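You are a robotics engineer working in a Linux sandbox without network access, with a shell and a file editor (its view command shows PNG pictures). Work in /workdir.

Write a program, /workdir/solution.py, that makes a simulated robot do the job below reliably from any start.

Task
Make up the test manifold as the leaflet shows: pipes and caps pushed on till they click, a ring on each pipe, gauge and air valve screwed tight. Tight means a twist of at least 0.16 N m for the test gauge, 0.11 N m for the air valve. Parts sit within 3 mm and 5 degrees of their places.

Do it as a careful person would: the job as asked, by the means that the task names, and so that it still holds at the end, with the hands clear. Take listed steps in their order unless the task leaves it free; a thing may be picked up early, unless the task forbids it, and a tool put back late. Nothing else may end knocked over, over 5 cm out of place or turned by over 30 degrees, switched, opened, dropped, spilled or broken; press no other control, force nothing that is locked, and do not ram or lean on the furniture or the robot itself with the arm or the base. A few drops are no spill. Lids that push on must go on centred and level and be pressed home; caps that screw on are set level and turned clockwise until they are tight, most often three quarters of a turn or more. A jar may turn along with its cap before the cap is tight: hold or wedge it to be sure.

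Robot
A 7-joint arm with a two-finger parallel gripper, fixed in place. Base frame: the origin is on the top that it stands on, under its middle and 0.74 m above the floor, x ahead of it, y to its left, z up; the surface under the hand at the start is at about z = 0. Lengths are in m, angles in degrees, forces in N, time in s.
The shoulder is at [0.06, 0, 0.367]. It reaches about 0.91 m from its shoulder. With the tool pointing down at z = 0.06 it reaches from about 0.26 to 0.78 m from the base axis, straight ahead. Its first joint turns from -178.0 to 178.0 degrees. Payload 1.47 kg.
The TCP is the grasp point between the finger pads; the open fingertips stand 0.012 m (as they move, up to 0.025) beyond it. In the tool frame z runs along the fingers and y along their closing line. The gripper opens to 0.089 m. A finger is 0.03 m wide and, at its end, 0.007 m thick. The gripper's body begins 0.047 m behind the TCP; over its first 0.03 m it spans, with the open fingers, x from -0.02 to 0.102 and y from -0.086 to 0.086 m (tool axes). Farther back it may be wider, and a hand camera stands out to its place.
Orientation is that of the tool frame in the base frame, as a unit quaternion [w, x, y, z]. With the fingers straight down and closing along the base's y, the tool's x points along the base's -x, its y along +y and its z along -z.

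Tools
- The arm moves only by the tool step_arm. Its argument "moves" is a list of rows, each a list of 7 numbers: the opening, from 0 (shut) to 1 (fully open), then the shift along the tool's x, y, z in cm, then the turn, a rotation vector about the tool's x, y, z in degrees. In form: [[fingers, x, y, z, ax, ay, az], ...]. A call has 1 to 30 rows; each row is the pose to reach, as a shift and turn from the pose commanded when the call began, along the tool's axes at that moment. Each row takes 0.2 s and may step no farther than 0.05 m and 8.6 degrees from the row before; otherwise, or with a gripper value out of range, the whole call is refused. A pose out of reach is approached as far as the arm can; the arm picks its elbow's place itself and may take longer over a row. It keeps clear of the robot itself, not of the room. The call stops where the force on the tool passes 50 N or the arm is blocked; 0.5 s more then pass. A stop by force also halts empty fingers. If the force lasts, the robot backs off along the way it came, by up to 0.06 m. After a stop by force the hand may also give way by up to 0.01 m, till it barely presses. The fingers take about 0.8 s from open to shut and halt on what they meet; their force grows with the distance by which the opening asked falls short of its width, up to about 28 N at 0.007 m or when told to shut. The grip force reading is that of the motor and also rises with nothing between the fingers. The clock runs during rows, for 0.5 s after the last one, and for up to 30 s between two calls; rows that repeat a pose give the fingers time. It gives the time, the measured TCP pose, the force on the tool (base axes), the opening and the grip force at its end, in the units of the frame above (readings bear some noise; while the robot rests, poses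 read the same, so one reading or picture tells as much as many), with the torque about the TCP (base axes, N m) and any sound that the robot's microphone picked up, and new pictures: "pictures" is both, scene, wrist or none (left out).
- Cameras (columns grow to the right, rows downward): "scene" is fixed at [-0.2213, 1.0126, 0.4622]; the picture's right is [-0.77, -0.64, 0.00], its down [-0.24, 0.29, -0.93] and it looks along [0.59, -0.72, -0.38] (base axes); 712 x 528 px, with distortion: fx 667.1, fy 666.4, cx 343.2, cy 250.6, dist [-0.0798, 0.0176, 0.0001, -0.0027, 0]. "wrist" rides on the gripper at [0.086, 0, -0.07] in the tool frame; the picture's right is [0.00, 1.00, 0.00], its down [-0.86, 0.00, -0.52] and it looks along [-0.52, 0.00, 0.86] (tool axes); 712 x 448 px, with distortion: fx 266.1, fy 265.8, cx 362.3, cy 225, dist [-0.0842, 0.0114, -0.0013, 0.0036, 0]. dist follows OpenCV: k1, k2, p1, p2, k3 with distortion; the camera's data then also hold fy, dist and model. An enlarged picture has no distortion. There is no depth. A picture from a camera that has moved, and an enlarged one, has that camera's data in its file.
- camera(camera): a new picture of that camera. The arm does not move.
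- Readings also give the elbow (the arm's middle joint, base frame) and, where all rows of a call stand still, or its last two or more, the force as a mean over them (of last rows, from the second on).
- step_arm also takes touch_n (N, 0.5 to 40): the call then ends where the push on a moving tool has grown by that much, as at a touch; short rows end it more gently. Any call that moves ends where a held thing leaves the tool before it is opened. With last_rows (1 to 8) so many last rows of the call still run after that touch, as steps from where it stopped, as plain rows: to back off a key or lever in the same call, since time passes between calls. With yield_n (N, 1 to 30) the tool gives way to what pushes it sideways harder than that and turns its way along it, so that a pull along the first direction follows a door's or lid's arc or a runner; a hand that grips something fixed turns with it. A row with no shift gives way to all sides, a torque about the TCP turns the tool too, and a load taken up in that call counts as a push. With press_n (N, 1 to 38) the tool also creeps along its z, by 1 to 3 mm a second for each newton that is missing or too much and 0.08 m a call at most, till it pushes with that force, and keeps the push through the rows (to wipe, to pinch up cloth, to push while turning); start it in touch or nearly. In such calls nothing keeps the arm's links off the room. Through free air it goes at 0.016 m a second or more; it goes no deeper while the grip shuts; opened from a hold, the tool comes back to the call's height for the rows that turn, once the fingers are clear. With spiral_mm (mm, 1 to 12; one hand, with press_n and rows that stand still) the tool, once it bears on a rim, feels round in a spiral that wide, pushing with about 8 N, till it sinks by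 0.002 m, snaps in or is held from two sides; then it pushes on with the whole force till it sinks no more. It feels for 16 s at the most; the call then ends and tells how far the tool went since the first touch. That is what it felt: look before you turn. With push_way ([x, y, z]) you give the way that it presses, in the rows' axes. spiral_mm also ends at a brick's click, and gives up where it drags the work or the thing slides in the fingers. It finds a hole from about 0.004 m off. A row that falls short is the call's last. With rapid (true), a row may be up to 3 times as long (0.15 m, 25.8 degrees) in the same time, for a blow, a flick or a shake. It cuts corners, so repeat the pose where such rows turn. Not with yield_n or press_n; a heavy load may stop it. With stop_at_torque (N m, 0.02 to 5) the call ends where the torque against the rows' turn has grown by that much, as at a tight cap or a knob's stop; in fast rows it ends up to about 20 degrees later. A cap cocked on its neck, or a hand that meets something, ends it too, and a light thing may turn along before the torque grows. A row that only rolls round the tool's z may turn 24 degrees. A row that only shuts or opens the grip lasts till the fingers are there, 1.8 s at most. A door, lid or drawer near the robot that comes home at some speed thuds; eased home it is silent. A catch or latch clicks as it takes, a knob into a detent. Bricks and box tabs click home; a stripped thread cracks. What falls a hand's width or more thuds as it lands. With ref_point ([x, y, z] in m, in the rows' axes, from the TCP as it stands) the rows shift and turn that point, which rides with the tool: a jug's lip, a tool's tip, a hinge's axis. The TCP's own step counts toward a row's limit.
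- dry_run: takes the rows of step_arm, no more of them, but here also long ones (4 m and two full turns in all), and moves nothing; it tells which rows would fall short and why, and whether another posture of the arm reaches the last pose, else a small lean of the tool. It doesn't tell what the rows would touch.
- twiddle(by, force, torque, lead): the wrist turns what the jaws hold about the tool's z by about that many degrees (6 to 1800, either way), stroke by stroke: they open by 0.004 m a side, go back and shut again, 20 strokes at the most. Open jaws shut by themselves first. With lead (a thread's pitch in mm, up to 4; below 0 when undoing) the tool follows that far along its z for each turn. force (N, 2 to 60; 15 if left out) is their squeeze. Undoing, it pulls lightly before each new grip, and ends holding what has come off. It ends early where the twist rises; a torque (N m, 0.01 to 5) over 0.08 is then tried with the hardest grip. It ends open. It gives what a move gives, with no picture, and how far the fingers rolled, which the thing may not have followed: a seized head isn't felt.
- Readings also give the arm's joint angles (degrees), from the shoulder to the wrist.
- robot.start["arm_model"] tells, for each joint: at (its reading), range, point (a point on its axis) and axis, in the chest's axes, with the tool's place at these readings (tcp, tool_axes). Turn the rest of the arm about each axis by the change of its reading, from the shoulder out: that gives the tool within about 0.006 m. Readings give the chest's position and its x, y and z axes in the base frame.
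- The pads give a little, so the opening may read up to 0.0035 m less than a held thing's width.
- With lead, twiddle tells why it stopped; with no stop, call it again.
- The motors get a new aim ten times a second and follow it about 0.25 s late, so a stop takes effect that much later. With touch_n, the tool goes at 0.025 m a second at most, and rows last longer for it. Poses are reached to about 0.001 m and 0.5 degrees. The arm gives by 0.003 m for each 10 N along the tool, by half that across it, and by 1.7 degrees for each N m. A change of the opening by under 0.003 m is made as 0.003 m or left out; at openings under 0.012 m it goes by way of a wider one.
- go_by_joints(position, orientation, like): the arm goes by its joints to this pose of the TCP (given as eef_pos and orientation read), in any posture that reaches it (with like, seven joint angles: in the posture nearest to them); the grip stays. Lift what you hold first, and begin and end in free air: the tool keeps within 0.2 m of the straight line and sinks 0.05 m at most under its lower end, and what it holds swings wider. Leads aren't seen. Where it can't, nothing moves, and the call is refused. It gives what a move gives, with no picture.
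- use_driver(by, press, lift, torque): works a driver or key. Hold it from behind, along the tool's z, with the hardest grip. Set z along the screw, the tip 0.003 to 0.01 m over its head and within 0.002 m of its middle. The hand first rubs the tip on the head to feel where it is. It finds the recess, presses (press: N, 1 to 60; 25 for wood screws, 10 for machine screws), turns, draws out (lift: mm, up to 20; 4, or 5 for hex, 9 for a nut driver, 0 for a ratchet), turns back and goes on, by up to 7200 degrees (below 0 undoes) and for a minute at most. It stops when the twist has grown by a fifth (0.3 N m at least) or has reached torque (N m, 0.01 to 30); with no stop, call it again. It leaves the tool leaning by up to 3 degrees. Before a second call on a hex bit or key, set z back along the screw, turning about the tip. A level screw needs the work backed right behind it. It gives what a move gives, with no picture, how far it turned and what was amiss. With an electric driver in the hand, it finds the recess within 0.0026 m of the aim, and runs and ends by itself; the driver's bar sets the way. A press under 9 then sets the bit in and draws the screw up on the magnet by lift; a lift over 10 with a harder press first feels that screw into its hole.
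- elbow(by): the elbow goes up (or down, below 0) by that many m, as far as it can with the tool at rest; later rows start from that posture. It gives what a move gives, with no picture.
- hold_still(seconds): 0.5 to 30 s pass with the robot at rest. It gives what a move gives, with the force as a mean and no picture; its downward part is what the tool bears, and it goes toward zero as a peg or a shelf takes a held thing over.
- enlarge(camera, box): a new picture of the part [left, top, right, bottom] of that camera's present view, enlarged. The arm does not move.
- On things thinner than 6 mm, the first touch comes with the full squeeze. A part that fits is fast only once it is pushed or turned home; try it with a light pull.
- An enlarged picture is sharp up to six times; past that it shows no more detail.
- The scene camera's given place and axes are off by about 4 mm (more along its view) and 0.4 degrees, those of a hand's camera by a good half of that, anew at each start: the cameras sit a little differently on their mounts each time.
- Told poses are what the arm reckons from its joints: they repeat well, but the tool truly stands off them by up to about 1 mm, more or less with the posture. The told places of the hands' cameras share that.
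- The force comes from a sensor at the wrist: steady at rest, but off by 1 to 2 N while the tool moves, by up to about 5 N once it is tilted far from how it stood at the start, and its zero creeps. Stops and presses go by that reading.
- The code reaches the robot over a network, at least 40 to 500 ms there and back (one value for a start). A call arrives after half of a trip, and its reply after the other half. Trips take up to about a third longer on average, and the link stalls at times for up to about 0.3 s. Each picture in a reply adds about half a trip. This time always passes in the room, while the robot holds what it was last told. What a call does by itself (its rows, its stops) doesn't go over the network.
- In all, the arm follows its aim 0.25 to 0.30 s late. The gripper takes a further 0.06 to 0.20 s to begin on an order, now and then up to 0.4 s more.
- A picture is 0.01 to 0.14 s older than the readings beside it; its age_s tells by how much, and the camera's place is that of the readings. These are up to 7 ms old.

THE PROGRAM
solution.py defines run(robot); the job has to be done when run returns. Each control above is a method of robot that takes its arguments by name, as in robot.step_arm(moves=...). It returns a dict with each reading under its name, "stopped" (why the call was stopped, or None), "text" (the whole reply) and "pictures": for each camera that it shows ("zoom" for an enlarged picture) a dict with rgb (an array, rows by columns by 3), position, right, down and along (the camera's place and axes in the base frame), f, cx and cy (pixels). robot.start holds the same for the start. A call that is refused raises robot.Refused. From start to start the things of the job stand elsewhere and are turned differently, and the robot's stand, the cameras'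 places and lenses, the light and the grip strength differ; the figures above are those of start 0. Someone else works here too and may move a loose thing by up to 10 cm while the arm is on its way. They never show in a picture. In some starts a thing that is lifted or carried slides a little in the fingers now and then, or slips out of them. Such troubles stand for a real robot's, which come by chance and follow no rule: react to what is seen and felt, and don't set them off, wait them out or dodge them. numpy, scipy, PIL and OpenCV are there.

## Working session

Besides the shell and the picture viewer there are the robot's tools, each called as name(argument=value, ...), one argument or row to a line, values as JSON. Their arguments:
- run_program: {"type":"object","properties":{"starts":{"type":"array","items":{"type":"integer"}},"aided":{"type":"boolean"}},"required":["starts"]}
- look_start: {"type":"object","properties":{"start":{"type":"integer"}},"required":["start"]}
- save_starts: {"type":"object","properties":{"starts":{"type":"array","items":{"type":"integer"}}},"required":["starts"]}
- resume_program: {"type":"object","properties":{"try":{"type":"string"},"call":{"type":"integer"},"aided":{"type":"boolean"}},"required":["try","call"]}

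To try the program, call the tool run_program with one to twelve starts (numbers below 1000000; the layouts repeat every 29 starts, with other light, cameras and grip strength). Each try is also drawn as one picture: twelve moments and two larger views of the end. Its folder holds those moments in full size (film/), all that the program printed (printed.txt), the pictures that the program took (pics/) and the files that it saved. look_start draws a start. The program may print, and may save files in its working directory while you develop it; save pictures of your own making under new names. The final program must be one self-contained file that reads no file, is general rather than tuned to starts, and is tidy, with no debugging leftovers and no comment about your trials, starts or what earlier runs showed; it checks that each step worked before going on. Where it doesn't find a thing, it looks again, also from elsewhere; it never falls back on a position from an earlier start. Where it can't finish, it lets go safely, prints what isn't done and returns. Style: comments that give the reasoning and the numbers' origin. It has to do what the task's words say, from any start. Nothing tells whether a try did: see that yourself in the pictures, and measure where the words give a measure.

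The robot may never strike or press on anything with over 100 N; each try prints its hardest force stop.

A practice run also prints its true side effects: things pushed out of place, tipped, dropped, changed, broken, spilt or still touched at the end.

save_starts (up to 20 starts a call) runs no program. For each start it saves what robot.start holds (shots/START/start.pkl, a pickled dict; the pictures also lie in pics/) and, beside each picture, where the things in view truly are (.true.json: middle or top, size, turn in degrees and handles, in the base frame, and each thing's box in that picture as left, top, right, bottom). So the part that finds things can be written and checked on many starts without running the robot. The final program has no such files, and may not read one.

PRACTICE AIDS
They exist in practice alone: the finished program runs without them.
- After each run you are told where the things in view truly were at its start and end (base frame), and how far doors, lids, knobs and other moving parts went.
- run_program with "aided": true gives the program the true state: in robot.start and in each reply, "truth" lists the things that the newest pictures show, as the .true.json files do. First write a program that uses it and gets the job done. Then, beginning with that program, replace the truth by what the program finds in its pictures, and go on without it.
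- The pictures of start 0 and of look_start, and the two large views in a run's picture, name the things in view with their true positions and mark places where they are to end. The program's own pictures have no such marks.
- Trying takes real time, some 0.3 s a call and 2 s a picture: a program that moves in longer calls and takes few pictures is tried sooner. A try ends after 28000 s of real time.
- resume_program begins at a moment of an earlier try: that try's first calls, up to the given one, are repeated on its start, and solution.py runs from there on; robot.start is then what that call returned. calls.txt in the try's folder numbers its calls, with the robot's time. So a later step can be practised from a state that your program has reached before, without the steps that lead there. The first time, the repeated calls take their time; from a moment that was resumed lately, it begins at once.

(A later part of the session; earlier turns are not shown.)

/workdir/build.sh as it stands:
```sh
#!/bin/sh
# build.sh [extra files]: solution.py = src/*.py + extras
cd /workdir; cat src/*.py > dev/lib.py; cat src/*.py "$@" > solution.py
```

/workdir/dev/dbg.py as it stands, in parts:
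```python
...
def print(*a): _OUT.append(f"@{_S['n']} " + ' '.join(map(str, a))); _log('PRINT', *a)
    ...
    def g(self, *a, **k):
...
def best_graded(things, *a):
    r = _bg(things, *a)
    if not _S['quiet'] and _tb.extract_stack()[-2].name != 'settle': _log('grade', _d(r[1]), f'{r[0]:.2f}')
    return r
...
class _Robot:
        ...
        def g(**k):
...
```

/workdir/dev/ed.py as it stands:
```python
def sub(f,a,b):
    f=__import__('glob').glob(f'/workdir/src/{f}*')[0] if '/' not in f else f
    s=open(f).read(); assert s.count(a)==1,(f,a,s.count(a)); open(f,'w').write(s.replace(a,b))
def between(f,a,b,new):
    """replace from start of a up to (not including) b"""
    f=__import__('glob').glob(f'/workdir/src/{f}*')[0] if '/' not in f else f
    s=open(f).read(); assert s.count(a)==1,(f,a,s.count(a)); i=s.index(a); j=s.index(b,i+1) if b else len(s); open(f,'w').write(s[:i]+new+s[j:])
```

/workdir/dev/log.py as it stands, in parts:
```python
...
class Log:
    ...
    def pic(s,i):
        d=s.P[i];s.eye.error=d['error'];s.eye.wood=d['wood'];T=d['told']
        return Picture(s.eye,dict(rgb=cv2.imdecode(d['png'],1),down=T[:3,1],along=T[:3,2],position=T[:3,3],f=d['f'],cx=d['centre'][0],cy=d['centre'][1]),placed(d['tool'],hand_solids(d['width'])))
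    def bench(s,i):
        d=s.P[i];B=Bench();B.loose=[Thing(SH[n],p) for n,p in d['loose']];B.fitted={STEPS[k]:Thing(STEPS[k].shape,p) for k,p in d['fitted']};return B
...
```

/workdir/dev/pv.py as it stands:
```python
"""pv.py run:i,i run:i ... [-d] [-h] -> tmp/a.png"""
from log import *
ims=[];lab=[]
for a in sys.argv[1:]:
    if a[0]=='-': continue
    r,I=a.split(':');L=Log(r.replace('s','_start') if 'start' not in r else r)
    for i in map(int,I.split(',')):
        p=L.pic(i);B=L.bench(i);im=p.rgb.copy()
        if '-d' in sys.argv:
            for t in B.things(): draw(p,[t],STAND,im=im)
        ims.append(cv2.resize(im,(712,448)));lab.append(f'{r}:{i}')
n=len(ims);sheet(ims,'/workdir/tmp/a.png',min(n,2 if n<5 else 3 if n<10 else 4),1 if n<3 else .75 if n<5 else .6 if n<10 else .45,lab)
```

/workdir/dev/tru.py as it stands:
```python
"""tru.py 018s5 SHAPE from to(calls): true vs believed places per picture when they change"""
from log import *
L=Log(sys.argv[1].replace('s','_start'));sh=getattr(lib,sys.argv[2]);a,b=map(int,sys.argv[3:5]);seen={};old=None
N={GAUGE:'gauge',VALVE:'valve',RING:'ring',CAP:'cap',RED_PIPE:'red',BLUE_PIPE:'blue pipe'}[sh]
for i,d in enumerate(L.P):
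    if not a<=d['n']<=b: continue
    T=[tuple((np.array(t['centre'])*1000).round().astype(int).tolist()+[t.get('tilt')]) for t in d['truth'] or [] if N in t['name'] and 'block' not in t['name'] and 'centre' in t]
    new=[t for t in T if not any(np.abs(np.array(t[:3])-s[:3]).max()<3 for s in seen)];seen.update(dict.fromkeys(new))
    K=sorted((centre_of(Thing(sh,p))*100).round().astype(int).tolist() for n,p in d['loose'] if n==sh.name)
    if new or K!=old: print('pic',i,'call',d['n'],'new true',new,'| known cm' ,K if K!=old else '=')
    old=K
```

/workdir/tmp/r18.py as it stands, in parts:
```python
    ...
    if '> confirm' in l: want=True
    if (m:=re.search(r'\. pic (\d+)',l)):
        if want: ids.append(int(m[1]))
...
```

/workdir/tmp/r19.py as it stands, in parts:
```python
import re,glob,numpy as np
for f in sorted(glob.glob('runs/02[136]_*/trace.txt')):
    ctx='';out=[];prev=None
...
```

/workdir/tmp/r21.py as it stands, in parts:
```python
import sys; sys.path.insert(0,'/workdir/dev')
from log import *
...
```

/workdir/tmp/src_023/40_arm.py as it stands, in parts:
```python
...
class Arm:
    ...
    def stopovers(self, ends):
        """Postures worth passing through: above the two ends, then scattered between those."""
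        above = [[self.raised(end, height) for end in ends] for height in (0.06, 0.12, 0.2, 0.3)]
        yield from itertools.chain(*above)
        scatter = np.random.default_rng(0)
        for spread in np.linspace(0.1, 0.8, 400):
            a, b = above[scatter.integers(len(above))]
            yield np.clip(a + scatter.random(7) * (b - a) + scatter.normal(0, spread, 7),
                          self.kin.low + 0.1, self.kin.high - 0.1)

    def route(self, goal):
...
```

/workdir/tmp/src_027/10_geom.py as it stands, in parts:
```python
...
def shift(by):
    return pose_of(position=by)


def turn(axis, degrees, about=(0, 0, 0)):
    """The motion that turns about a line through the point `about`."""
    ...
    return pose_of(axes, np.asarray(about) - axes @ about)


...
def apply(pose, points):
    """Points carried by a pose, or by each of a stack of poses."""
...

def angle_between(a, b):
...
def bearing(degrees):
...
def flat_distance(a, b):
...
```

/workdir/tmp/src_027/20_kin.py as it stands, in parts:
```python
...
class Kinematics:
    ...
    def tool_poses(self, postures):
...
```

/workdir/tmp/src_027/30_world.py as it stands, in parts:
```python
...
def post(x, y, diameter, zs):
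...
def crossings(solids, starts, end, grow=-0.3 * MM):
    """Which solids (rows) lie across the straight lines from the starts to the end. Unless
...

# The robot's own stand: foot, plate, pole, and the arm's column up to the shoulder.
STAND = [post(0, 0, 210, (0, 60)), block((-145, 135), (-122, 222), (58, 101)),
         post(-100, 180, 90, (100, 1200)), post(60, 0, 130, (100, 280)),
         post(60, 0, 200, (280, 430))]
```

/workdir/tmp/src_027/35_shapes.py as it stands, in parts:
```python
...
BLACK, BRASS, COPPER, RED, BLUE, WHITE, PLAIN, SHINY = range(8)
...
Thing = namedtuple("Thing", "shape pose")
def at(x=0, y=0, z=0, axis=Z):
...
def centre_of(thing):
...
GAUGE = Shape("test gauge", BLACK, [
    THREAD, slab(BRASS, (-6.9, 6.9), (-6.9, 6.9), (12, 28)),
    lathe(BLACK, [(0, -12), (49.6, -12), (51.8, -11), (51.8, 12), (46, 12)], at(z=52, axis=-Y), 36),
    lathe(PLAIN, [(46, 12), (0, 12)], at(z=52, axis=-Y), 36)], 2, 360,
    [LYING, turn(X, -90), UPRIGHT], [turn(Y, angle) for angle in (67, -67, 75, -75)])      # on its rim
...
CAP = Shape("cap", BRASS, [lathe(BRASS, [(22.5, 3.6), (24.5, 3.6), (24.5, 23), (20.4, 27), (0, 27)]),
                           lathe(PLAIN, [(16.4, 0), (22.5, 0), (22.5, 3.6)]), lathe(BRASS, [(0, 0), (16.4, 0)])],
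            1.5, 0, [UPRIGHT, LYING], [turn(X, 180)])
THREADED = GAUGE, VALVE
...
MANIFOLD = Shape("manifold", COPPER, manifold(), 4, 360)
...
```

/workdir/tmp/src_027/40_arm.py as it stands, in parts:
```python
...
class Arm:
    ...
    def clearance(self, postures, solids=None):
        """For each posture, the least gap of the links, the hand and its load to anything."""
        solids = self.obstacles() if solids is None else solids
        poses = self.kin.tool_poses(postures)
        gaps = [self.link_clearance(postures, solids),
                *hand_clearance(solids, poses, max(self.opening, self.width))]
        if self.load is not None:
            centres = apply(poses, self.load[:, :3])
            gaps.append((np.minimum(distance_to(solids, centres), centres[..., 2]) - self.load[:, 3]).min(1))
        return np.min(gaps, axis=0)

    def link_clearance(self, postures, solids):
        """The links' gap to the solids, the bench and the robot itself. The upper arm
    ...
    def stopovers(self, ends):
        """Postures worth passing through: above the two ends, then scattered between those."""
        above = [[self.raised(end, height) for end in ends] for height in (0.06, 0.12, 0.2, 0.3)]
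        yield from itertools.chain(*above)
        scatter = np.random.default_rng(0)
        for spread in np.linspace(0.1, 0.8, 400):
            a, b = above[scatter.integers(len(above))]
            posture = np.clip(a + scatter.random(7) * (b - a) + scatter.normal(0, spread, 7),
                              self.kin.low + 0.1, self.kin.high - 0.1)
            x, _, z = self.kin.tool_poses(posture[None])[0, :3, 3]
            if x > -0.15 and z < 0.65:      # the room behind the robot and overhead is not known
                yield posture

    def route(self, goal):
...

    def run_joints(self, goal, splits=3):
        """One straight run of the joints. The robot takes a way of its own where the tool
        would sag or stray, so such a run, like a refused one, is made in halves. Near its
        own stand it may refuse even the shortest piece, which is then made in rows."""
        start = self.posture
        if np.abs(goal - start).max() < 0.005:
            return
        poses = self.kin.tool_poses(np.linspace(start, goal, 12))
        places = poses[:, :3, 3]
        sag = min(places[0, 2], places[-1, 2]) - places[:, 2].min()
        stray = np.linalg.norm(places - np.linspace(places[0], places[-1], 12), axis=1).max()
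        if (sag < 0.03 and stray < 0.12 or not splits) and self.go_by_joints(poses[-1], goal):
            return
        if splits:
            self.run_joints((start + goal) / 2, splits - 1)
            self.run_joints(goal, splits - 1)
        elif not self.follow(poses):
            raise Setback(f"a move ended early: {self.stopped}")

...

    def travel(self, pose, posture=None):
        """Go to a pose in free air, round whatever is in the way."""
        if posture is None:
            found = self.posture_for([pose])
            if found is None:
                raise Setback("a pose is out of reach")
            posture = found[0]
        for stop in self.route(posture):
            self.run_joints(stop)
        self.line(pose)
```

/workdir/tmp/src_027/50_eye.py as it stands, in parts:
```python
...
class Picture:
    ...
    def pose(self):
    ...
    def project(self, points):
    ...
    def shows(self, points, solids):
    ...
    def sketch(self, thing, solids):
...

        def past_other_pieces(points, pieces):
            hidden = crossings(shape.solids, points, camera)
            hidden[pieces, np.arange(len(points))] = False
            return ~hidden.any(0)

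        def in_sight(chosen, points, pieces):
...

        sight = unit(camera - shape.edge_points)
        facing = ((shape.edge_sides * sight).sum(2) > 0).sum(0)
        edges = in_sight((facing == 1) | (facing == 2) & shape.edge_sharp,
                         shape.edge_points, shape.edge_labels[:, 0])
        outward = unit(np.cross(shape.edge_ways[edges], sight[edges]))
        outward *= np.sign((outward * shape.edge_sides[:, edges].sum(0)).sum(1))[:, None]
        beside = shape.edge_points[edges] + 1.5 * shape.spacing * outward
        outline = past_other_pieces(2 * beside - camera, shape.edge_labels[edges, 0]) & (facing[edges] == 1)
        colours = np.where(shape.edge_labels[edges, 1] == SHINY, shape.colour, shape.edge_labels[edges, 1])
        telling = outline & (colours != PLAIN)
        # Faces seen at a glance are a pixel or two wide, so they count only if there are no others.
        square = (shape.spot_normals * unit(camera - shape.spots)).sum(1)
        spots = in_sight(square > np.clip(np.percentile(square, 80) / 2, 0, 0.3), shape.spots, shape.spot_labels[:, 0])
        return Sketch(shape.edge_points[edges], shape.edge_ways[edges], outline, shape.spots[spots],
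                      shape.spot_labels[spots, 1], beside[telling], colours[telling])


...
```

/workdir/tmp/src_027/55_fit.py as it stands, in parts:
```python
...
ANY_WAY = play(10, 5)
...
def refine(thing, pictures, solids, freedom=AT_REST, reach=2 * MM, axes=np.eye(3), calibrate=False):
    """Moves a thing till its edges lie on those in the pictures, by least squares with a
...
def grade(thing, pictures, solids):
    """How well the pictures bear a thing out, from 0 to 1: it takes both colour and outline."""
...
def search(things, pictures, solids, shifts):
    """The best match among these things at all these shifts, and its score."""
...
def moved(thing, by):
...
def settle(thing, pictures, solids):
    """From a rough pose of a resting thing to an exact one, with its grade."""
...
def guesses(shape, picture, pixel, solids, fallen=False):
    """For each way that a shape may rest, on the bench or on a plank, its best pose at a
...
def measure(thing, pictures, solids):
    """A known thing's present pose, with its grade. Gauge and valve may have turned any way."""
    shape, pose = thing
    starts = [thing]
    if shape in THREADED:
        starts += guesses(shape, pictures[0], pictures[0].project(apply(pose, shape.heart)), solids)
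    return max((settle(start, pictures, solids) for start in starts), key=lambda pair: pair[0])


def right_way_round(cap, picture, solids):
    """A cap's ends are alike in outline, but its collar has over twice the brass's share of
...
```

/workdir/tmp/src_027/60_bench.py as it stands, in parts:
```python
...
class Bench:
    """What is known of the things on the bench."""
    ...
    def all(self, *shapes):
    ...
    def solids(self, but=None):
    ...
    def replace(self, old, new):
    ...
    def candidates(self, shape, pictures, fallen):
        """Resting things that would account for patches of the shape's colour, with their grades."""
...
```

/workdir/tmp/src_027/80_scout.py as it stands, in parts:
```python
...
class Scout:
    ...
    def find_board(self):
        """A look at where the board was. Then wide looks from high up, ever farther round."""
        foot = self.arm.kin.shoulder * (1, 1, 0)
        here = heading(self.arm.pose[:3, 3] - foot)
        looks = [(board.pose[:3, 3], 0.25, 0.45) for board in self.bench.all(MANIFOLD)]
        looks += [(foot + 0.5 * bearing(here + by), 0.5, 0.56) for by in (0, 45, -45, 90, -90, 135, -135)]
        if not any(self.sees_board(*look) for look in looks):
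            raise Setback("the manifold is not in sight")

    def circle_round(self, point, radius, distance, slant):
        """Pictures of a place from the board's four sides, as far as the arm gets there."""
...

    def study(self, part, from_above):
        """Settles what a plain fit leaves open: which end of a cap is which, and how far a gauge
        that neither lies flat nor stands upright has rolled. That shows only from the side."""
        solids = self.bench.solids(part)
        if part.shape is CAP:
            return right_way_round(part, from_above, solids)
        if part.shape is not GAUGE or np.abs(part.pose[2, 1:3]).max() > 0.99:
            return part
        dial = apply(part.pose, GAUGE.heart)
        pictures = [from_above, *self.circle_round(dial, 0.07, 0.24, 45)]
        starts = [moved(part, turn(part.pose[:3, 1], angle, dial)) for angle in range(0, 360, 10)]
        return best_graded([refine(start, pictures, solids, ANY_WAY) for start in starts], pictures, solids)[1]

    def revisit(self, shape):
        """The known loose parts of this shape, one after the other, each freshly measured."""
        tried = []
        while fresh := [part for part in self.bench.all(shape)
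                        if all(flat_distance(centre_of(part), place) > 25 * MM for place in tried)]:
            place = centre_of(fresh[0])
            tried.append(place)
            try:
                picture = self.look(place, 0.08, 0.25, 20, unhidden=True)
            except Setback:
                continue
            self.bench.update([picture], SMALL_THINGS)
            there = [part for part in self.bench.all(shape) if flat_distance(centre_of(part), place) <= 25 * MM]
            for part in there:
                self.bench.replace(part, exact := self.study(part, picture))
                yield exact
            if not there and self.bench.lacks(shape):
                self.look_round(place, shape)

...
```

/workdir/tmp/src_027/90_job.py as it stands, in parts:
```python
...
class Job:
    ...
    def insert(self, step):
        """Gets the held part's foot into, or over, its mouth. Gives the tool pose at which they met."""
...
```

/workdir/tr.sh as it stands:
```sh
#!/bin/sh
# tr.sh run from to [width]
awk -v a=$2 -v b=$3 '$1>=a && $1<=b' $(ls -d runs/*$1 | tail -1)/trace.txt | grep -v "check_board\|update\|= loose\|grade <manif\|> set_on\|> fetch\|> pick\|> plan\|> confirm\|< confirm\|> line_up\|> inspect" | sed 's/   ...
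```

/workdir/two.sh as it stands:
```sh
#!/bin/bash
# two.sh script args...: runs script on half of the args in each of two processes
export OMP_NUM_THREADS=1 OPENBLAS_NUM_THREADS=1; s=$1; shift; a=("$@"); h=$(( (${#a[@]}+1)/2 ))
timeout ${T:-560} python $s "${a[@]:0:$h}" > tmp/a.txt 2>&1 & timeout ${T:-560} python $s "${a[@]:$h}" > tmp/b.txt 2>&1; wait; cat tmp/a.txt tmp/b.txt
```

View /workdir/tmp/a.png

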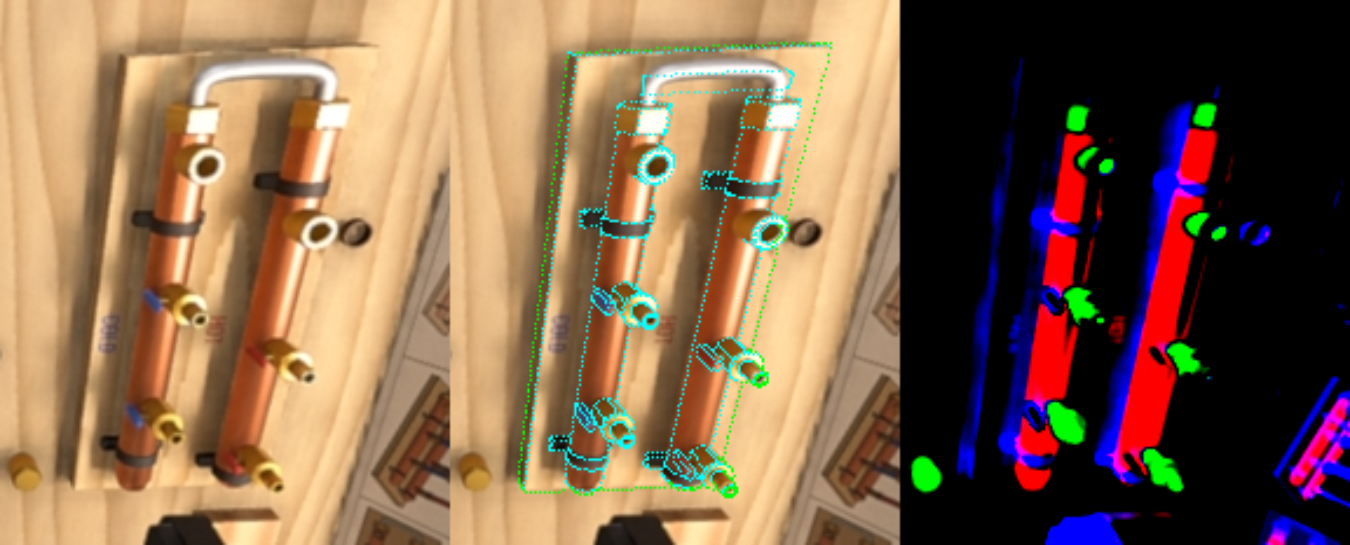

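```bash
cd /workdir && export OMP_NUM_THREADS=1 OPENBLAS_NUM_THREADS=1; PYTHONPATH=dev python - <<'E'
from ed import *
sub('50','''        def past_other_pieces(points, pieces):
            hidden = crossings(shape.solids, points, camera)
            hidden[pieces, np.arange(len(points))] = False
            return ~hidden.any(0)
''','''        def past_other_pieces(points, pieces, which=slice(None)):
            hidden = crossings(shape.solids, points, camera)
            hidden[pieces, np.arange(len(points))] = False
            return ~hidden[which].any(0)
''')
sub('50','''        outline = past_other_pieces(2 * beside - camera, shape.edge_labels[edges, 0]) & (facing[edges] == 1)
''','''        # A plank is of the bench's wood, so what is seen against it counts as outline too.
        not_wood = [colour != PLAIN or solid.radius > 0 for colour, _, solid in shape.pieces]
        outline = past_other_pieces(2 * beside - camera, shape.edge_labels[edges, 0], not_wood) & (facing[edges] == 1)
''')
sub('80','''        """A look at where the board was. Then wide looks from high up, ever farther round."""''','''        """A look at where the board was. Then wide looks from high up, the nearest first."""''')
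sub('80','''        looks += [(foot + 0.5 * bearing(here + by), 0.5, 0.56) for by in (0, 45, -45, 90, -90, 135, -135)]
''','''        looks += [(foot + 0.5 * bearing(azimuth), radius, 0.56) for radius in (0.5, 0.3)
                  for azimuth in sorted(range(-60, 61, 30), key=lambda azimuth: abs(azimuth - here))]
''')
between('40','    def run_joints(','    def travel(',open('tmp/src_026/40_arm.py').read().split('    def run_joints(')[1].split('    def travel(')[0].join(['    def run_joints(','']))
sub('40','''            posture = np.clip(a + scatter.random(7) * (b - a) + scatter.normal(0, spread, 7),
                              self.kin.low + 0.1, self.kin.high - 0.1)
            x, _, z = self.kin.tool_poses(posture[None])[0, :3, 3]
            if x > -0.15 and z < 0.65:      # the room behind the robot and overhead is not known
                yield posture
''','''            yield np.clip(a + scatter.random(7) * (b - a) + scatter.normal(0, spread, 7),
                          self.kin.low + 0.1, self.kin.high - 0.1)
''')
sub('40','''        """For each posture, the least gap of the links, the hand and its load to anything."""''','''        """For each posture, the least gap of the links, the hand and its load to anything.
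        The room behind the robot and overhead is never looked at, so the tool keeps out of it."""''')
sub('40','''        gaps = [self.link_clearance(postures, solids),
''','''        gaps = [self.link_clearance(postures, solids), poses[:, 0, 3] + 0.2, 0.72 - poses[:, 2, 3],
''')
sub('30','post(-100, 180, 90, (100, 1200))','post(-100, 180, 150, (100, 1200))')
sub('30',"the arm's column up to the shoulder.","the arm's column up to the shoulder.\n# The pole is 60 mm thick, but the robot refuses joint moves that pass close by it.")
E
./build.sh dev/dbg.py; diff tmp/src_026/40_arm.py src/40_arm.py | head -40
cat > tmp/r22.py <<'E'
import sys; sys.path.insert(0,'/workdir/dev')
from log import *
for r in sys.argv[1:]:
    L=Log(r.replace('s','_start'));p=L.pic(0);b=L.bench(min(2,len(L.P)-1)).all(MANIFOLD) or [Thing(MANIFOLD,shift((.35,.37,0))@turn(Z,-90))]
    C=Bench().candidates(MANIFOLD,[p],False);m,t=max(C,key=lambda c:c[0])
    rev=max(settle(Thing(MANIFOLD,t.pose@at(x)@turn(Z,180)),[p],STAND)[0] for x in (0,20))
    sl=max(grade(Thing(MANIFOLD,t.pose@at(x)),[p],STAND) for x in (-90,-45,45,90))
    close=[]
    for i in range(14,len(L.P),7):
        q=L.pic(i);B=L.bench(i);so=B.solids(B.manifold)
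        if q.shows(apply(B.board,MANIFOLD.spots[:60]),so).mean()>.25: close.append(grade(refine(B.manifold,[q],so),[q],so))
    print(r,len(C),'%.2f off %.0fmm %.0fdeg rev %.2f slid %.2f'%(m,flat_distance(t.pose[:3,3],b[0].pose[:3,3])*1000,angle_between(t.pose[:3,0],b[0].pose[:3,0]),rev,sl),np.round(sorted(close)[:2],2),flush=True)
E
./two.sh tmp/r22.py 027s79 027s81 027s85 027s86 027s64 027s66 027s68 027s69 027s76 027s77 027s65 027s74 023s48 023s49 023s50 023s51 023s52 023s53 023s54 023s55
```

```text
83c83,84
<         """For each posture, the least gap of the links, the hand and its load to anything."""
---
>         """For each posture, the least gap of the links, the hand and its load to anything.
>         The room behind the robot and overhead is never looked at, so the tool keeps out of it."""
86c87
<         gaps = [self.link_clearance(postures, solids),
---
>         gaps = [self.link_clearance(postures, solids), poses[:, 0, 3] + 0.2, 0.72 - poses[:, 2, 3],
150,153c151,152
<             posture = np.clip(a + scatter.random(7) * (b - a) + scatter.normal(0, spread, 7),
<                               self.kin.low + 0.1, self.kin.high - 0.1)
<             if self.kin.tool_poses(posture[None])[0, 2, 3] < 0.65:       # the room overhead is not known
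<                 yield posture
---
>             yield np.clip(a + scatter.random(7) * (b - a) + scatter.normal(0, spread, 7),
>                           self.kin.low + 0.1, self.kin.high - 0.1)
027s79 8 0.39 off 9mm 0deg rev 0.15 slid 0.16 []
027s81 1 0.55 off 0mm 0deg rev 0.20 slid 0.18 [0.41 0.57]
027s85 6 0.49 off 0mm 0deg rev 0.18 slid 0.13 [0.41 0.45]
027s86 2 0.57 off 0mm 0deg rev 0.33 slid 0.21 [0.36 0.48]
027s64 2 0.60 off 0mm 0deg rev 0.31 slid 0.19 [0.52 0.57]
027s66 1 0.59 off 0mm 0deg rev 0.32 slid 0.21 [0.4  0.55]
027s68 2 0.65 off 0mm 0deg rev 0.22 slid 0.20 [0.47 0.56]
027s69 2 0.58 off 0mm 0deg rev 0.23 slid 0.15 [0.39 0.59]
027s76 1 0.61 off 0mm 0deg rev 0.32 slid 0.19 [0.55 0.55]
027s77 10 0.46 off 0mm 0deg rev 0.21 slid 0.15 [0.53 0.54]
027s65 2 0.60 off 0mm 0deg rev 0.27 slid 0.20 [0.5  0.56]
027s74 2 0.62 off 0mm 0deg rev 0.24 slid 0.16 [0.23 0.33]
023s48 2 0.65 off 0mm 0deg rev 0.30 slid 0.20 [0.56 0.59]
023s49 1 0.62 off 0mm 0deg rev 0.30 slid 0.19 [0.33 0.54]
023s50 6 0.50 off 0mm 0deg rev 0.25 slid 0.29 [0.38 0.43]
023s51 2 0.56 off 0mm 0deg rev 0.21 slid 0.15 [0.52 0.54]
023s52 5 0.48 off 0mm 0deg rev 0.24 slid 0.18 [0.48 0.49]
023s53 10 0.51 off 0mm 0deg rev 0.20 slid 0.14 [0.47 0.53]
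023s54 7 0.55 off 0mm 0deg rev 0.23 slid 0.16 [0.46 0.52]
023s55 2 0.67 off 0mm 0deg rev 0.29 slid 0.17 [0.5  0.53]
```

```bash
cd /workdir && ./tr.sh 027_start86 648 682 150 | grep -v "> sink\|> holds\|> sight" | cut -c1-140 | tail -56
```

```text
649 . 2r [ 0.41 -0. 0. ] [147.5 443. 100.5] F [-0.6 -1.1 0.5] Tz 0.01 w 36.7 
650 . pic 100 [304, 148, 422, 223]
650 grade <cap [146.3 424. 12.2] tilt90.0 yaw175.0> 0.73
651 . 2r [0.41 0.03 0.55] [148.1 441.7 100.3] F [-0.6 -1. 0.6] Tz 0.01 w 36.7 
652 . 5r [0.41 6.76 0. ] {'touch_n': 5} [148. 441.9 30.2] F [-0.8 -1.2 0.6] Tz 0.03 w 36.7 
653 . 2r [ 0.19 -0. 0. ] [148. 441.6 29.9] F [-0.7 -1.1 0.5] Tz 0.02 w 25.0 
654 . 7r [ 0.19 -6.76 0. ] [147.6 442.1 100.7] F [-0.8 -1.1 0.2] Tz 0.02 w 25.0 
654 > insert [cap (70, -40)]
655 . J[ 25 20 3 138 -52 -14 3] [461. 327.5 163.3] F [-0.2 0.4 -1.2] Tz -0.05 w 25.0 
656 . J[ -26 11 1 159 -102 -77 11] [337. 149.3 330. ] F [ 0.6 1.2 -2.1] Tz 0.02 w 25.0 
657 . J[ -31 41 -3 159 -103 -71 -21] [305.5 132.5 209.8] F [ 0.4 1.4 -2.4] Tz -0.01 w 25.0 
658 . 2r [ 0.19 -0. 0.01] [305.5 132.5 209.8] F [ 0.4 1.4 -2.2] Tz 0.0 w 25.0 
659 . pic 101 [257, 236, 468, 368]
659 < sight_in (P[309.8 150.2 192.1]z[-0. 0. 1.]x165 [309.5 149.3 167. ])
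659 INHAND cap true-prior [ 0.1 -1.6 2.5] true-fit [ 0.2 -2.2 2.4] tilt 90 fit 0 pic 101
660 . 2r [ 0.19 -0.05 -0.04] [305.2 131.5 209.4] F [ 0.4 1.5 -2.3] Tz 0.0 w 25.0 
660 < line_up P[305.2 131.6 184.7]z[ 0.25 0.93 -0.26]x74
660 > slip_over [cap (70, -40)] P[305.2 131.6 184.7]z[ 0.25 0.93 -0.26]x74 4
661 . 30r [ 0.19 1.22 -0. ] {'touch_n': 4} [305.1 131.5 181.4] F [ 1. 1. -1.1] Tz 0.02 w 25.0 STOP  20: touch 
662 . 14r [ 0.19 0.54 -0. ] {'touch_n': 4} [305. 131.5 181.4] F [ 0.6 0.8 -1.5] Tz -0.01 w 25.0 STOP  3: touch 
662 < sink 0.003
663 . 2r [ 0.19 0. -0. ] {'press_n': 8, 'spiral_mm': 4} [306.8 129.7 179.4] F [0.3 0. 5.7] Tz 0.03 w 24.6 
664 . 4r [ 0.19 -0.04 0. ] [306.8 129.6 179.5] F [0.6 3. 3.5] Tz 0.02 w 24.6 
665 . 4r [ 0.19 -0.04 0. ] [307.6 129.3 179.7] F [-0.1 1.8 -0.8] Tz 0.12 w 24.6 
666 . 4r [ 0.19 -0.04 0. ] [307.7 128.9 181.3] F [ 0.7 1.4 -2.2] Tz 0.04 w 24.6 
667 . 4r [ 0.19 -0.04 0. ] [307.6 128.8 182. ] F [ 0.8 1.2 -2.2] Tz 0.06 w 24.6 
667 < holds_fast False
667 < slip_over False
668 . 4r [ 0.19 -0.68 0. ] [306.7 129.3 210.5] F [ 0.4 1.3 -2.1] Tz 0.0 w 24.6 
669 . pic 102 [215, 212, 591, 448]
670 . pic 103 [258, 235, 466, 365]
670 < sight_in (P[310.8 149.1 193.2]z[-0. -0.01 1. ]x168 [309.5 149.3 167. ])
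670 INHAND cap true-prior [-0.2 -2.2 3.5] true-fit [-0.8 -4. 3.3] tilt 86 fit 1 pic 103
671 . 2r [ 0.19 0.03 -0.11] [305.7 129.8 209.2] F [ 0.4 1.4 -2.4] Tz 0.0 w 24.6 
671 < line_up P[305.4 129.7 184.5]z[ 0.2 0.94 -0.26]x77
671 > slip_over [cap (70, -40)] P[305.4 129.7 184.5]z[ 0.2 0.94 -0.26]x77 7
672 . 30r [0.19 1.22 0. ] {'touch_n': 4} [305.7 129.2 179.6] F [ 0.8 0.9 -1. ] Tz -0.01 w 24.6 STOP  22: touch 
673 . 13r [ 0.19 0.49 -0. ] {'touch_n': 4} [305.5 129.3 179.6] F [ 0.6 1.3 -1.2] Tz -0.01 w 24.6 STOP  3: touch 
673 < sink 0.005
674 . 2r [0.19 0. 0. ] {'press_n': 8, 'spiral_mm': 7} [307. 125.4 179.6] F [0.4 0.4 5.7] Tz 0.03 w 24.6 
675 . 4r [ 0.19 -0.04 0. ] [307.1 124. 179.9] F [0.7 3.6 1.4] Tz 0.03 w 24.6 
676 . 4r [ 0.19 -0.04 0. ] [307.5 122.8 180.3] F [ 0.5 2. -0.6] Tz 0.03 w 24.6 
677 . 4r [ 0.19 -0.04 0. ] [307.6 122.6 181.1] F [ 0.6 1.4 -2.3] Tz 0.02 w 24.6 
678 . 4r [ 0.19 -0.04 0. ] [307.6 122.7 183.3] F [ 0.6 1.5 -2.4] Tz 0.05 w 24.6 
678 < holds_fast False
678 < slip_over False
679 . 4r [ 0.19 -0.69 0. ] [307.5 122.9 209.6] F [ 0.6 1.2 -2.3] Tz 0.05 w 24.6 
680 . pic 104 [211, 207, 595, 448]
680 ! insert the cap does not go on
680 ! set_on the cap does not go on
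680 PRINT cap: the cap does not go on
680 > regroup [cap (70, -40)]
680 > clear_hand cap
681 . 2r [ 0.19 -0.27 0. ] [307. 123.2 220. ] F [ 0.4 1.7 -2.3] Tz 0.01 w 24.6 
681 > put_down cap (1.006 P[149.5 435.4 32.3]z[-0. 0.26 -0.97]x-90 G24 [ 0. 0. 1000.])
682 . J[ -25 13 1 151 -109 -80 16] [339.6 140.1 340.1] F [ 0.5 1.6 -2.5] Tz 0.02 w 24.6 
```

```bash
cd /workdir && export OMP_NUM_THREADS=1 OPENBLAS_NUM_THREADS=1; ./tr.sh 027_start86 615 650 190 | grep -v "> sink\|> holds\|> sight\| J\[\|> look" | tail -22; cd dev; timeout 100 python tru.py 027s86 CAP 600 900 | cut -c1-200 | tail -14;  timeout 200 python pv.py 027s86:97,98,99,100,101,112 -d
```

```text
634 . 5r [ 0. 0.2 -0. ] [309.4 239.6 197.7] F [-2.9 -4.6 13.8] Tz 0.0 w 0.0 
635 . 5r [ 0. 0.2 -0. ] [309.4 239.5 197.7] F [-3.7 -4.4 17.5] Tz 0.0 w 0.0 
636 . 5r [ 0. 0.2 -0. ] [309.5 239.5 197.6] F [-4.7 -4.4 21.3] Tz -0.01 w 0.0 
637 . 5r [ 0. 0.2 -0. ] [309.5 239.5 197.5] F [-6.4 -5.8 26.2] Tz -0.01 w 0.0 
638 . 5r [ 0. 0.2 -0. ] [309. 239. 196.6] F [-5.1 -6.8 28. ] Tz 0.01 w 0.0 HEARD snap 
639 . 6r [ 0. -5. -0.] [306.2 236.1 234.2] F [-0.3 -0.7 0.1] Tz -0.01 w 0.0 
641 . 2r [ 0. -0. 0.] [342.7 270.3 310.3] F [-0.2 -1.2 1.1] Tz -0.07 w 0.0 
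642 . pic 97 [256, 54, 469, 189]
643 . pic 98 [237, 0, 518, 177]
643 grade <cap [309.4 239.5 145.2] tilt0.0 yaw-90.0> 0.92
643 < inspect <cap [-20.2 -40.2 145.2] tilt0.0 yaw0.0>
643 < secure True
643 > complete [cap (70, -40)]
645 . 2r [ 0. -0.01 0. ] [151. 446.5 187.9] F [-0.6 -1. 0.4] Tz 0.01 w 0.0 
646 . pic 99 [229, 38, 497, 206]
646 > study <cap [148.7 451.7 12.3] tilt90.0 yaw-5.8> Picture
646 < study <cap [146.2 425. 12.2] tilt90.0 yaw175.6>
646 < plan ((2.359 P[147.6 443.1 30.1]z[-0.02 -0.26 -0.97]x86 G24 [ -0. 0. 1000.]) None)
647 . 2r [ 0.41 0. -0. ] [151. 446.5 187.9] F [-0.5 -1.1 0.4] Tz 0.0 w 36.7 
649 . 2r [ 0.41 -0. 0. ] [147.5 443. 100.5] F [-0.6 -1.1 0.5] Tz 0.01 w 36.7 
650 . pic 100 [304, 148, 422, 223]
650 grade <cap [146.3 424. 12.2] tilt90.0 yaw175.0> 0.73
pic 94 call 614 new true [(309, 239, 205, 0)] | known cm [[15, 44, 1]]
pic 95 call 625 new true [(310, 240, 160, 0)] | known cm =
pic 101 call 659 new true [(310, 148, 208, 90)] | known cm []
pic 102 call 669 new true [(310, 145, 210, 86)] | known cm =
pic 104 call 680 new true [(310, 139, 209, 85)] | known cm =
pic 105 call 692 new true [(149, 436, 14, 0)] | known cm [[15, 44, 1]]
pic 117 call 725 new true [] | known cm [[15, 43, 1]]
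pic 118 call 733 new true [] | known cm []
pic 121 call 754 new true [(308, 149, 179, 90)] | known cm =
pic 151 call 866 new true [(-2393, 443, -727, 90)] | known cm =
pic 152 call 867 new true [(-2526, 456, -727, 90)] | known cm =
pic 153 call 870 new true [(-3226, 520, -727, 90)] | known cm =
pic 154 call 871 new true [(-3257, 523, -727, 90)] | known cm =
pic 155 call 874 new true [(-3292, 526, -727, 90)] | known cm =
```

View /workdir/tmp/a.png

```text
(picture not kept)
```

```bash
cd /workdir && export OMP_NUM_THREADS=1 OPENBLAS_NUM_THREADS=1; grep "study <cap\|> pick <cap\|put_down cap" runs/027_start86/trace.txt | sed 's/  */ /g' | cut -c1-150 | head -8; cat > tmp/r23.py <<'E'
"""all rests of a cap in each close look"""
import sys; sys.path.insert(0,'/workdir/dev')
from log import *
import re
np.set_printoptions(suppress=True,linewidth=200,precision=2)
for run in sys.argv[1:]:
  L=Log(run.replace('s','_start'));T=open(L.dir+'/trace.txt').read().split('\n');out=[]
  for l in T:
    if (m:=re.search(r'\. pic (\d+)',l)): i=int(m[1])
    if (m:=re.search(r'> plan <cap \[(.*?)\] tilt(\d+)',l)):
        p=L.pic(i);B=L.bench(i);pos=np.array(m[1].split(),float)/1000
        if not B.all(CAP): continue
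        t=min(B.all(CAP),key=lambda t:flat_distance(t.pose[:3,3],pos));so=B.solids(t)
        G=[settle(g,[p],so) for g in guesses(CAP,p,p.project(apply(t.pose,CAP.heart)),so)]
        out.append('%s/v%.0f:'%(m[2],angle_between(p.pose[:3,3]-centre_of(t),Z))+','.join('%s%.2f'%('U' if g.pose[2,2]>.9 else 'L',k) for k,g in G))
  print(run,' '.join(out),flush=True)
E
./two.sh tmp/r23.py 027s86 027s81 027s85 027s64 027s66 027s68 027s69 027s76 027s65 027s74 026s10 026s8 026s6 025s0
```

```text
 496 1108.6 > study <cap [472.3 101.5 0. ] tilt0.0 yaw-0.0> Picture
 496 1108.6 < study <cap [472.3 101.5 0. ] tilt0.0 yaw-0.0> cpu0
 496 1108.6 > pick <cap [472.3 101.5 0. ] tilt0.0 yaw-0.0> (0.052 P[472.3 101.5 27.4]z[ 0. 0. -1.]x-45 G24 [ -0. -0. 1000.])
 537 1187.3 > study <cap [144. 241.7 12.2] tilt90.0 yaw-94.4> Picture
 537 1187.3 < study <cap [140.9 242.2 12.2] tilt90.0 yaw-97.8> cpu0
 537 1187.3 > pick <cap [140.9 242.2 12.2] tilt90.0 yaw-97.8> (5.412 P[127.9 246.8 31.2]z[-0.07 -0.5 -0.87]x82 G27 [ 67.8 495.4 866. ])
 545 1204.3 > put_down cap (1.005 P[146.4 439.8 31.2]z[ 0.5 -0. -0.87]x-180 G27 [ 0. 0. 1000.])
 557 1226.3 > study <cap [190.1 -60.8 -0. ] tilt0.0 yaw0.0> Picture
027s86 0/v25:U0.86,L0.30 90/v25:U0.83,L0.36 0/v35:U0.88,L0.62 0/v25:U0.85,L0.32 90/v25:U0.86,L0.47 90/v25:U0.85,L0.47
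027s81 0/v25:U0.83,L0.31 0/v25:U0.82,L0.27 0/v25:U0.82,L0.32 0/v25:U0.82,L0.33
027s85 0/v20:U0.62,L0.25 0/v25:U0.86,L0.29 0/v35:U0.85,L0.55 0/v20:U0.55,L0.15
027s64 0/v25:U0.87,L0.27 0/v25:U0.77,L0.23 0/v35:U0.89,L0.54 0/v25:U0.81,L0.33
027s66 0/v35:U0.87,L0.58 0/v25:U0.84,L0.31 0/v25:U0.80,L0.32 0/v25:U0.84,L0.33 90/v10:U0.56,L0.67 90/v10:U0.57,L0.35 90/v25:U0.26,L0.79
027s68 0/v20:U0.76,L0.29 0/v25:U0.87,L0.34 0/v25:U0.83,L0.33 0/v25:U0.86,L0.33 90/v11:U0.48,L0.97 90/v25:U0.55,L0.41
027s69 0/v25:U0.81,L0.40 0/v25:U0.75,L0.31 0/v25:U0.81,L0.31 0/v25:U0.83,L0.27
027s76 0/v35:U0.90,L0.58 0/v25:U0.82,L0.26 0/v25:U0.82,L0.33 0/v25:U0.88,L0.30
027s65 0/v20:U0.67,L0.25 0/v25:U0.88,L0.31 0/v25:U0.79,L0.22 0/v25:U0.86,L0.33 90/v25:U0.37,L0.16 90/v25:U0.36,L0.17
027s74 0/v25:U0.83,L0.30 0/v25:U0.74,L0.19 0/v25:U0.87,L0.32 0/v25:U0.81,L0.32 0/v25:U0.84,L0.32
026s10 0/v24:U0.74,L0.29 0/v24:U0.84,L0.32 0/v20:U0.80,L0.25 0/v24:U0.85,L0.31 90/v24:U0.39,L0.92 2/v24:U0.83,L0.31 90/v9:U0.53,L0.89 90/v24:U0.31,L0.77 180/v24:U0.43,L0.10 180/v24:U0.23,L0.10
026s8 0/v36:U0.86,L0.55 0/v25:U0.79,L0.36 0/v25:U0.82,L0.21 90/v25:U0.34,L0.35 0/v36:U0.86,L0.57 90/v25:U0.52,L0.90 90/v25:U0.34,L0.35 90/v20:U0.31,L0.46 90/v25:U0.33,L0.36 90/v20:U0.33,L0.78 90/v25:U0.35,L0.35 90/v20:U0.44,L0.47 90/v25:U0.33,L0.35 90/v20:U0.38,L0.53
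026s6 0/v25:U0.79,L0.39 0/v35:U0.84,L0.58 0/v25:U0.85,L0.38 0/v25:U0.87,L0.34 90/v26:U0.35,L0.85 90/v10:U0.37,L0.76
025s0 0/v25:U0.82,L0.34 0/v25:U0.78,L0.33 0/v25:U0.87,L0.31 0/v25:U0.33,L0.27 90/v25:U0.31,L0.88 90/v25:U0.28,L0.42 90/v25:U0.43,L0.31
```

```bash
cd /workdir && export OMP_NUM_THREADS=1 OPENBLAS_NUM_THREADS=1; PYTHONPATH=dev python - <<'E'
from ed import *
sub('55','''    """A known thing's present pose, with its grade. Gauge and valve may have turned any way."""''','''    """A known thing's present pose, with its grade. Gauge and valve may have turned any way,
    and a cap that was seen at a slant may have been taken to lie though it stands."""''')
sub('55','''    if shape in THREADED:
        starts += guesses''','''    if shape in (*THREADED, CAP):
        starts += guesses''')
between('80','    def study(','    def revisit(','''    def study(self, part, from_above):
        """Settles what a look from above leaves open, with looks from the sides if need be: how
        a cap lies, and how far a gauge that neither lies flat nor stands upright has rolled."""
        shape, pose = part
        pictures, solids, heart = [from_above], self.bench.solids(part), apply(pose, shape.heart)
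        if shape is CAP:
            if grade(part, pictures, solids) < 0.7:         # a wrong way of lying gets up to 0.6
                _, part = measure(part, pictures + self.circle_round(heart, 0.07, 0.24, 35), solids)
            return right_way_round(part, from_above, solids)
        if shape is GAUGE and np.abs(pose[2, 1:3]).max() < 0.99:
            pictures += self.circle_round(heart, 0.07, 0.24, 45)
            starts = [moved(part, turn(pose[:3, 1], angle, heart)) for angle in range(0, 360, 10)]
            _, part = best_graded([refine(start, pictures, solids, ANY_WAY) for start in starts], pictures, solids)
        return part

''')
E
./build.sh dev/dbg.py
for s in 81 76; do grep "< plan\|INHAND test\|grade <test\|< sink\|PRINT\|< line_up" runs/027_start$s/trace.txt | awk '$1<470' | sed 's/  */ /g' | cut -d' ' -f2,4- | cut -c1-140 | awk '/sink/{printf "%s ", $4; s=1; next} {if(s) print ""; s=0; print}' | grep -v "> 0.0[0-9]$" | head -$([ $s = 81 ] && echo 17 || echo 30); done
```

```text
37 < plan ((0.421 P[464.1 261.9 24.3]z[ 0. -0. -1.]x8 G52 [ -0. 0. 1000.]) (1.217 P[130.6 376.3 24.3]z[ 0. 0. -1.]x45 G52 [ 0. 0. 1000.])) c
41 grade <test gauge [495.9 303.5 12. ] tilt90.0 yaw-37.6> 0.79
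56 < plan ((3.099 P[132. 370.9 28.5]z[-0.17 0.69 -0.71]x104 G52 [ 0. 0. 1000.]) None) cpu2
62 grade <test gauge [131.7 427.6 12. ] tilt90.0 yaw-0.9> 0.83
73 INHAND test gauge true-prior [-5.8 2.2 -2.7] true-fit [-5.5 0.9 -2.9] tilt 4 fit 0 pic 15
74 < line_up P[407.8 230.2 126.8]z[-0.68 0.27 -0.68]x8 cpu0
-0.003 -0.003 -0.003 -0.003 -0.003 -0.003 -0.003 -0.003 -0.003 -0.003 -0.003 -0.002 -0.003 -0.002 -0.003 
122 INHAND test gauge true-prior [-5.1 1.1 -2.6] true-fit [-5.7 1.6 -2.3] tilt 4 fit 0 pic 17
124 INHAND test gauge true-prior [-6.4 1.8 -2.4] true-fit [-6.5 4.3 -1.3] tilt 4 fit 15 pic 18
126 INHAND test gauge true-prior [-6. 4.1 -0.2] true-fit [-5.1 1.3 0.3] tilt 16 fit 15 pic 19
128 INHAND test gauge true-prior [-5.7 1.6 0.5] true-fit [-5.4 1.4 0.4] tilt 3 fit 0 pic 20
129 < line_up P[408.5 229.9 129.2]z[-0.68 0.28 -0.68]x8 cpu1
-0.000 -0.000 -0.000 -0.000 -0.000 0.000 -0.000 0.001 -0.000 0.000 -0.000 0.000 -0.000 0.002 -0.000 
178 PRINT test gauge: the test gauge does not go on
217 < plan ((2.926 P[147.1 398.3 28.5]z[-0.61 -0.36 -0.71]x-149 G52 [ -0. 0. 1000.]) None) cpu2
221 grade <test gauge [ 98.3 369.2 12. ] tilt90.0 yaw120.7> 0.80
230 INHAND test gauge true-prior [-0. 0.5 -0.1] true-fit [-0.5 0.8 0.1] tilt 0 fit 0 pic 35
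37 < plan ((1.843 P[457.7 -53.7 28.5]z[ 0.38 0.6 -0.71]x58 G52 [ 0. -0. 1000.]) None) cpu2
42 grade <test gauge [488.1 -5.3 12. ] tilt90.0 yaw-32.2> 0.86
55 INHAND test gauge true-prior [-0.6 0.7 0.2] true-fit [0.3 0.9 1.2] tilt 3 fit 2 pic 13
57 INHAND test gauge true-prior [0.4 1.4 0.6] true-fit [0.7 1.3 0.4] tilt 1 fit 0 pic 14
58 < line_up P[359.5 282.3 127.6]z[-0.71 0.06 -0.71]x-10 cpu1
0.007 0.007 0.001 0.007 0.007 0.003 0.002 0.002 0.003 0.007 0.001 0.002 0.001 0.002 0.001 
139 INHAND test gauge true-prior [-0.4 1.4 1.3] true-fit [ 2.7 -1. -0.2] tilt 6 fit 0 pic 16
141 INHAND test gauge true-prior [ 2.5 -0.1 0. ] true-fit [2.4 0.1 0.1] tilt 6 fit 0 pic 17
142 < line_up P[362.8 279.6 126.3]z[-0.71 0.06 -0.71]x-10 cpu1
0.007 0.005 0.006 -0.003 0.003 -0.004 -0.003 -0.004 -0.003 -0.002 -0.001 -0.004 -0.004 -0.005 -0.003 
204 PRINT test gauge: the test gauge does not go on
249 < plan ((2.843 P[ 91.5 448.4 28.5]z[-0.42 0.57 -0.71]x126 G52 [ 0. 0. 1000.]) None) cpu3
254 grade <test gauge [ 56.8 494.5 12. ] tilt90.0 yaw36.5> 0.91
265 INHAND test gauge true-prior [-0.2 1.1 -1.7] true-fit [0.4 0.8 1.1] tilt 5 fit 5 pic 32
267 INHAND test gauge true-prior [0.6 2. 0.4] true-fit [0.8 1.8 0.3] tilt 1 fit 0 pic 33
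268 < line_up P[359.3 283.8 129.4]z[-0.71 0.03 -0.7 ]x-11 cpu0
0.007 0.007 0.001 0.006 0.002 0.001 0.001 0.002 0.000 0.008 0.000 0.001 0.001 0.002 0.000 
339 INHAND test gauge true-prior [-0.5 1. 0.1] true-fit [-0.4 0.9 0.1] tilt 1 fit 0 pic 35
341 INHAND test gauge true-prior [0.3 1.8 0.5] true-fit [0.3 1.7 0.5] tilt 1 fit 0 pic 36
342 < line_up P[362.4 281.8 129.4]z[-0.71 0.03 -0.7 ]x-11 cpu0
0.007 0.007 0.001 0.007 0.007 0.000 0.001 0.001 0.002 0.003 0.007 0.000 0.000 0.000 0.000 
414 PRINT test gauge: the test gauge does not go on
459 < plan ((3.575 P[ 95. 444. 28.5]z[-0.08 0.7 -0.71]x97 G52 [ 0. 0. 1000.]) None) cpu3
465 grade <test gauge [ 62.6 490.4 12. ] tilt90.0 yaw36.9> 0.88
```

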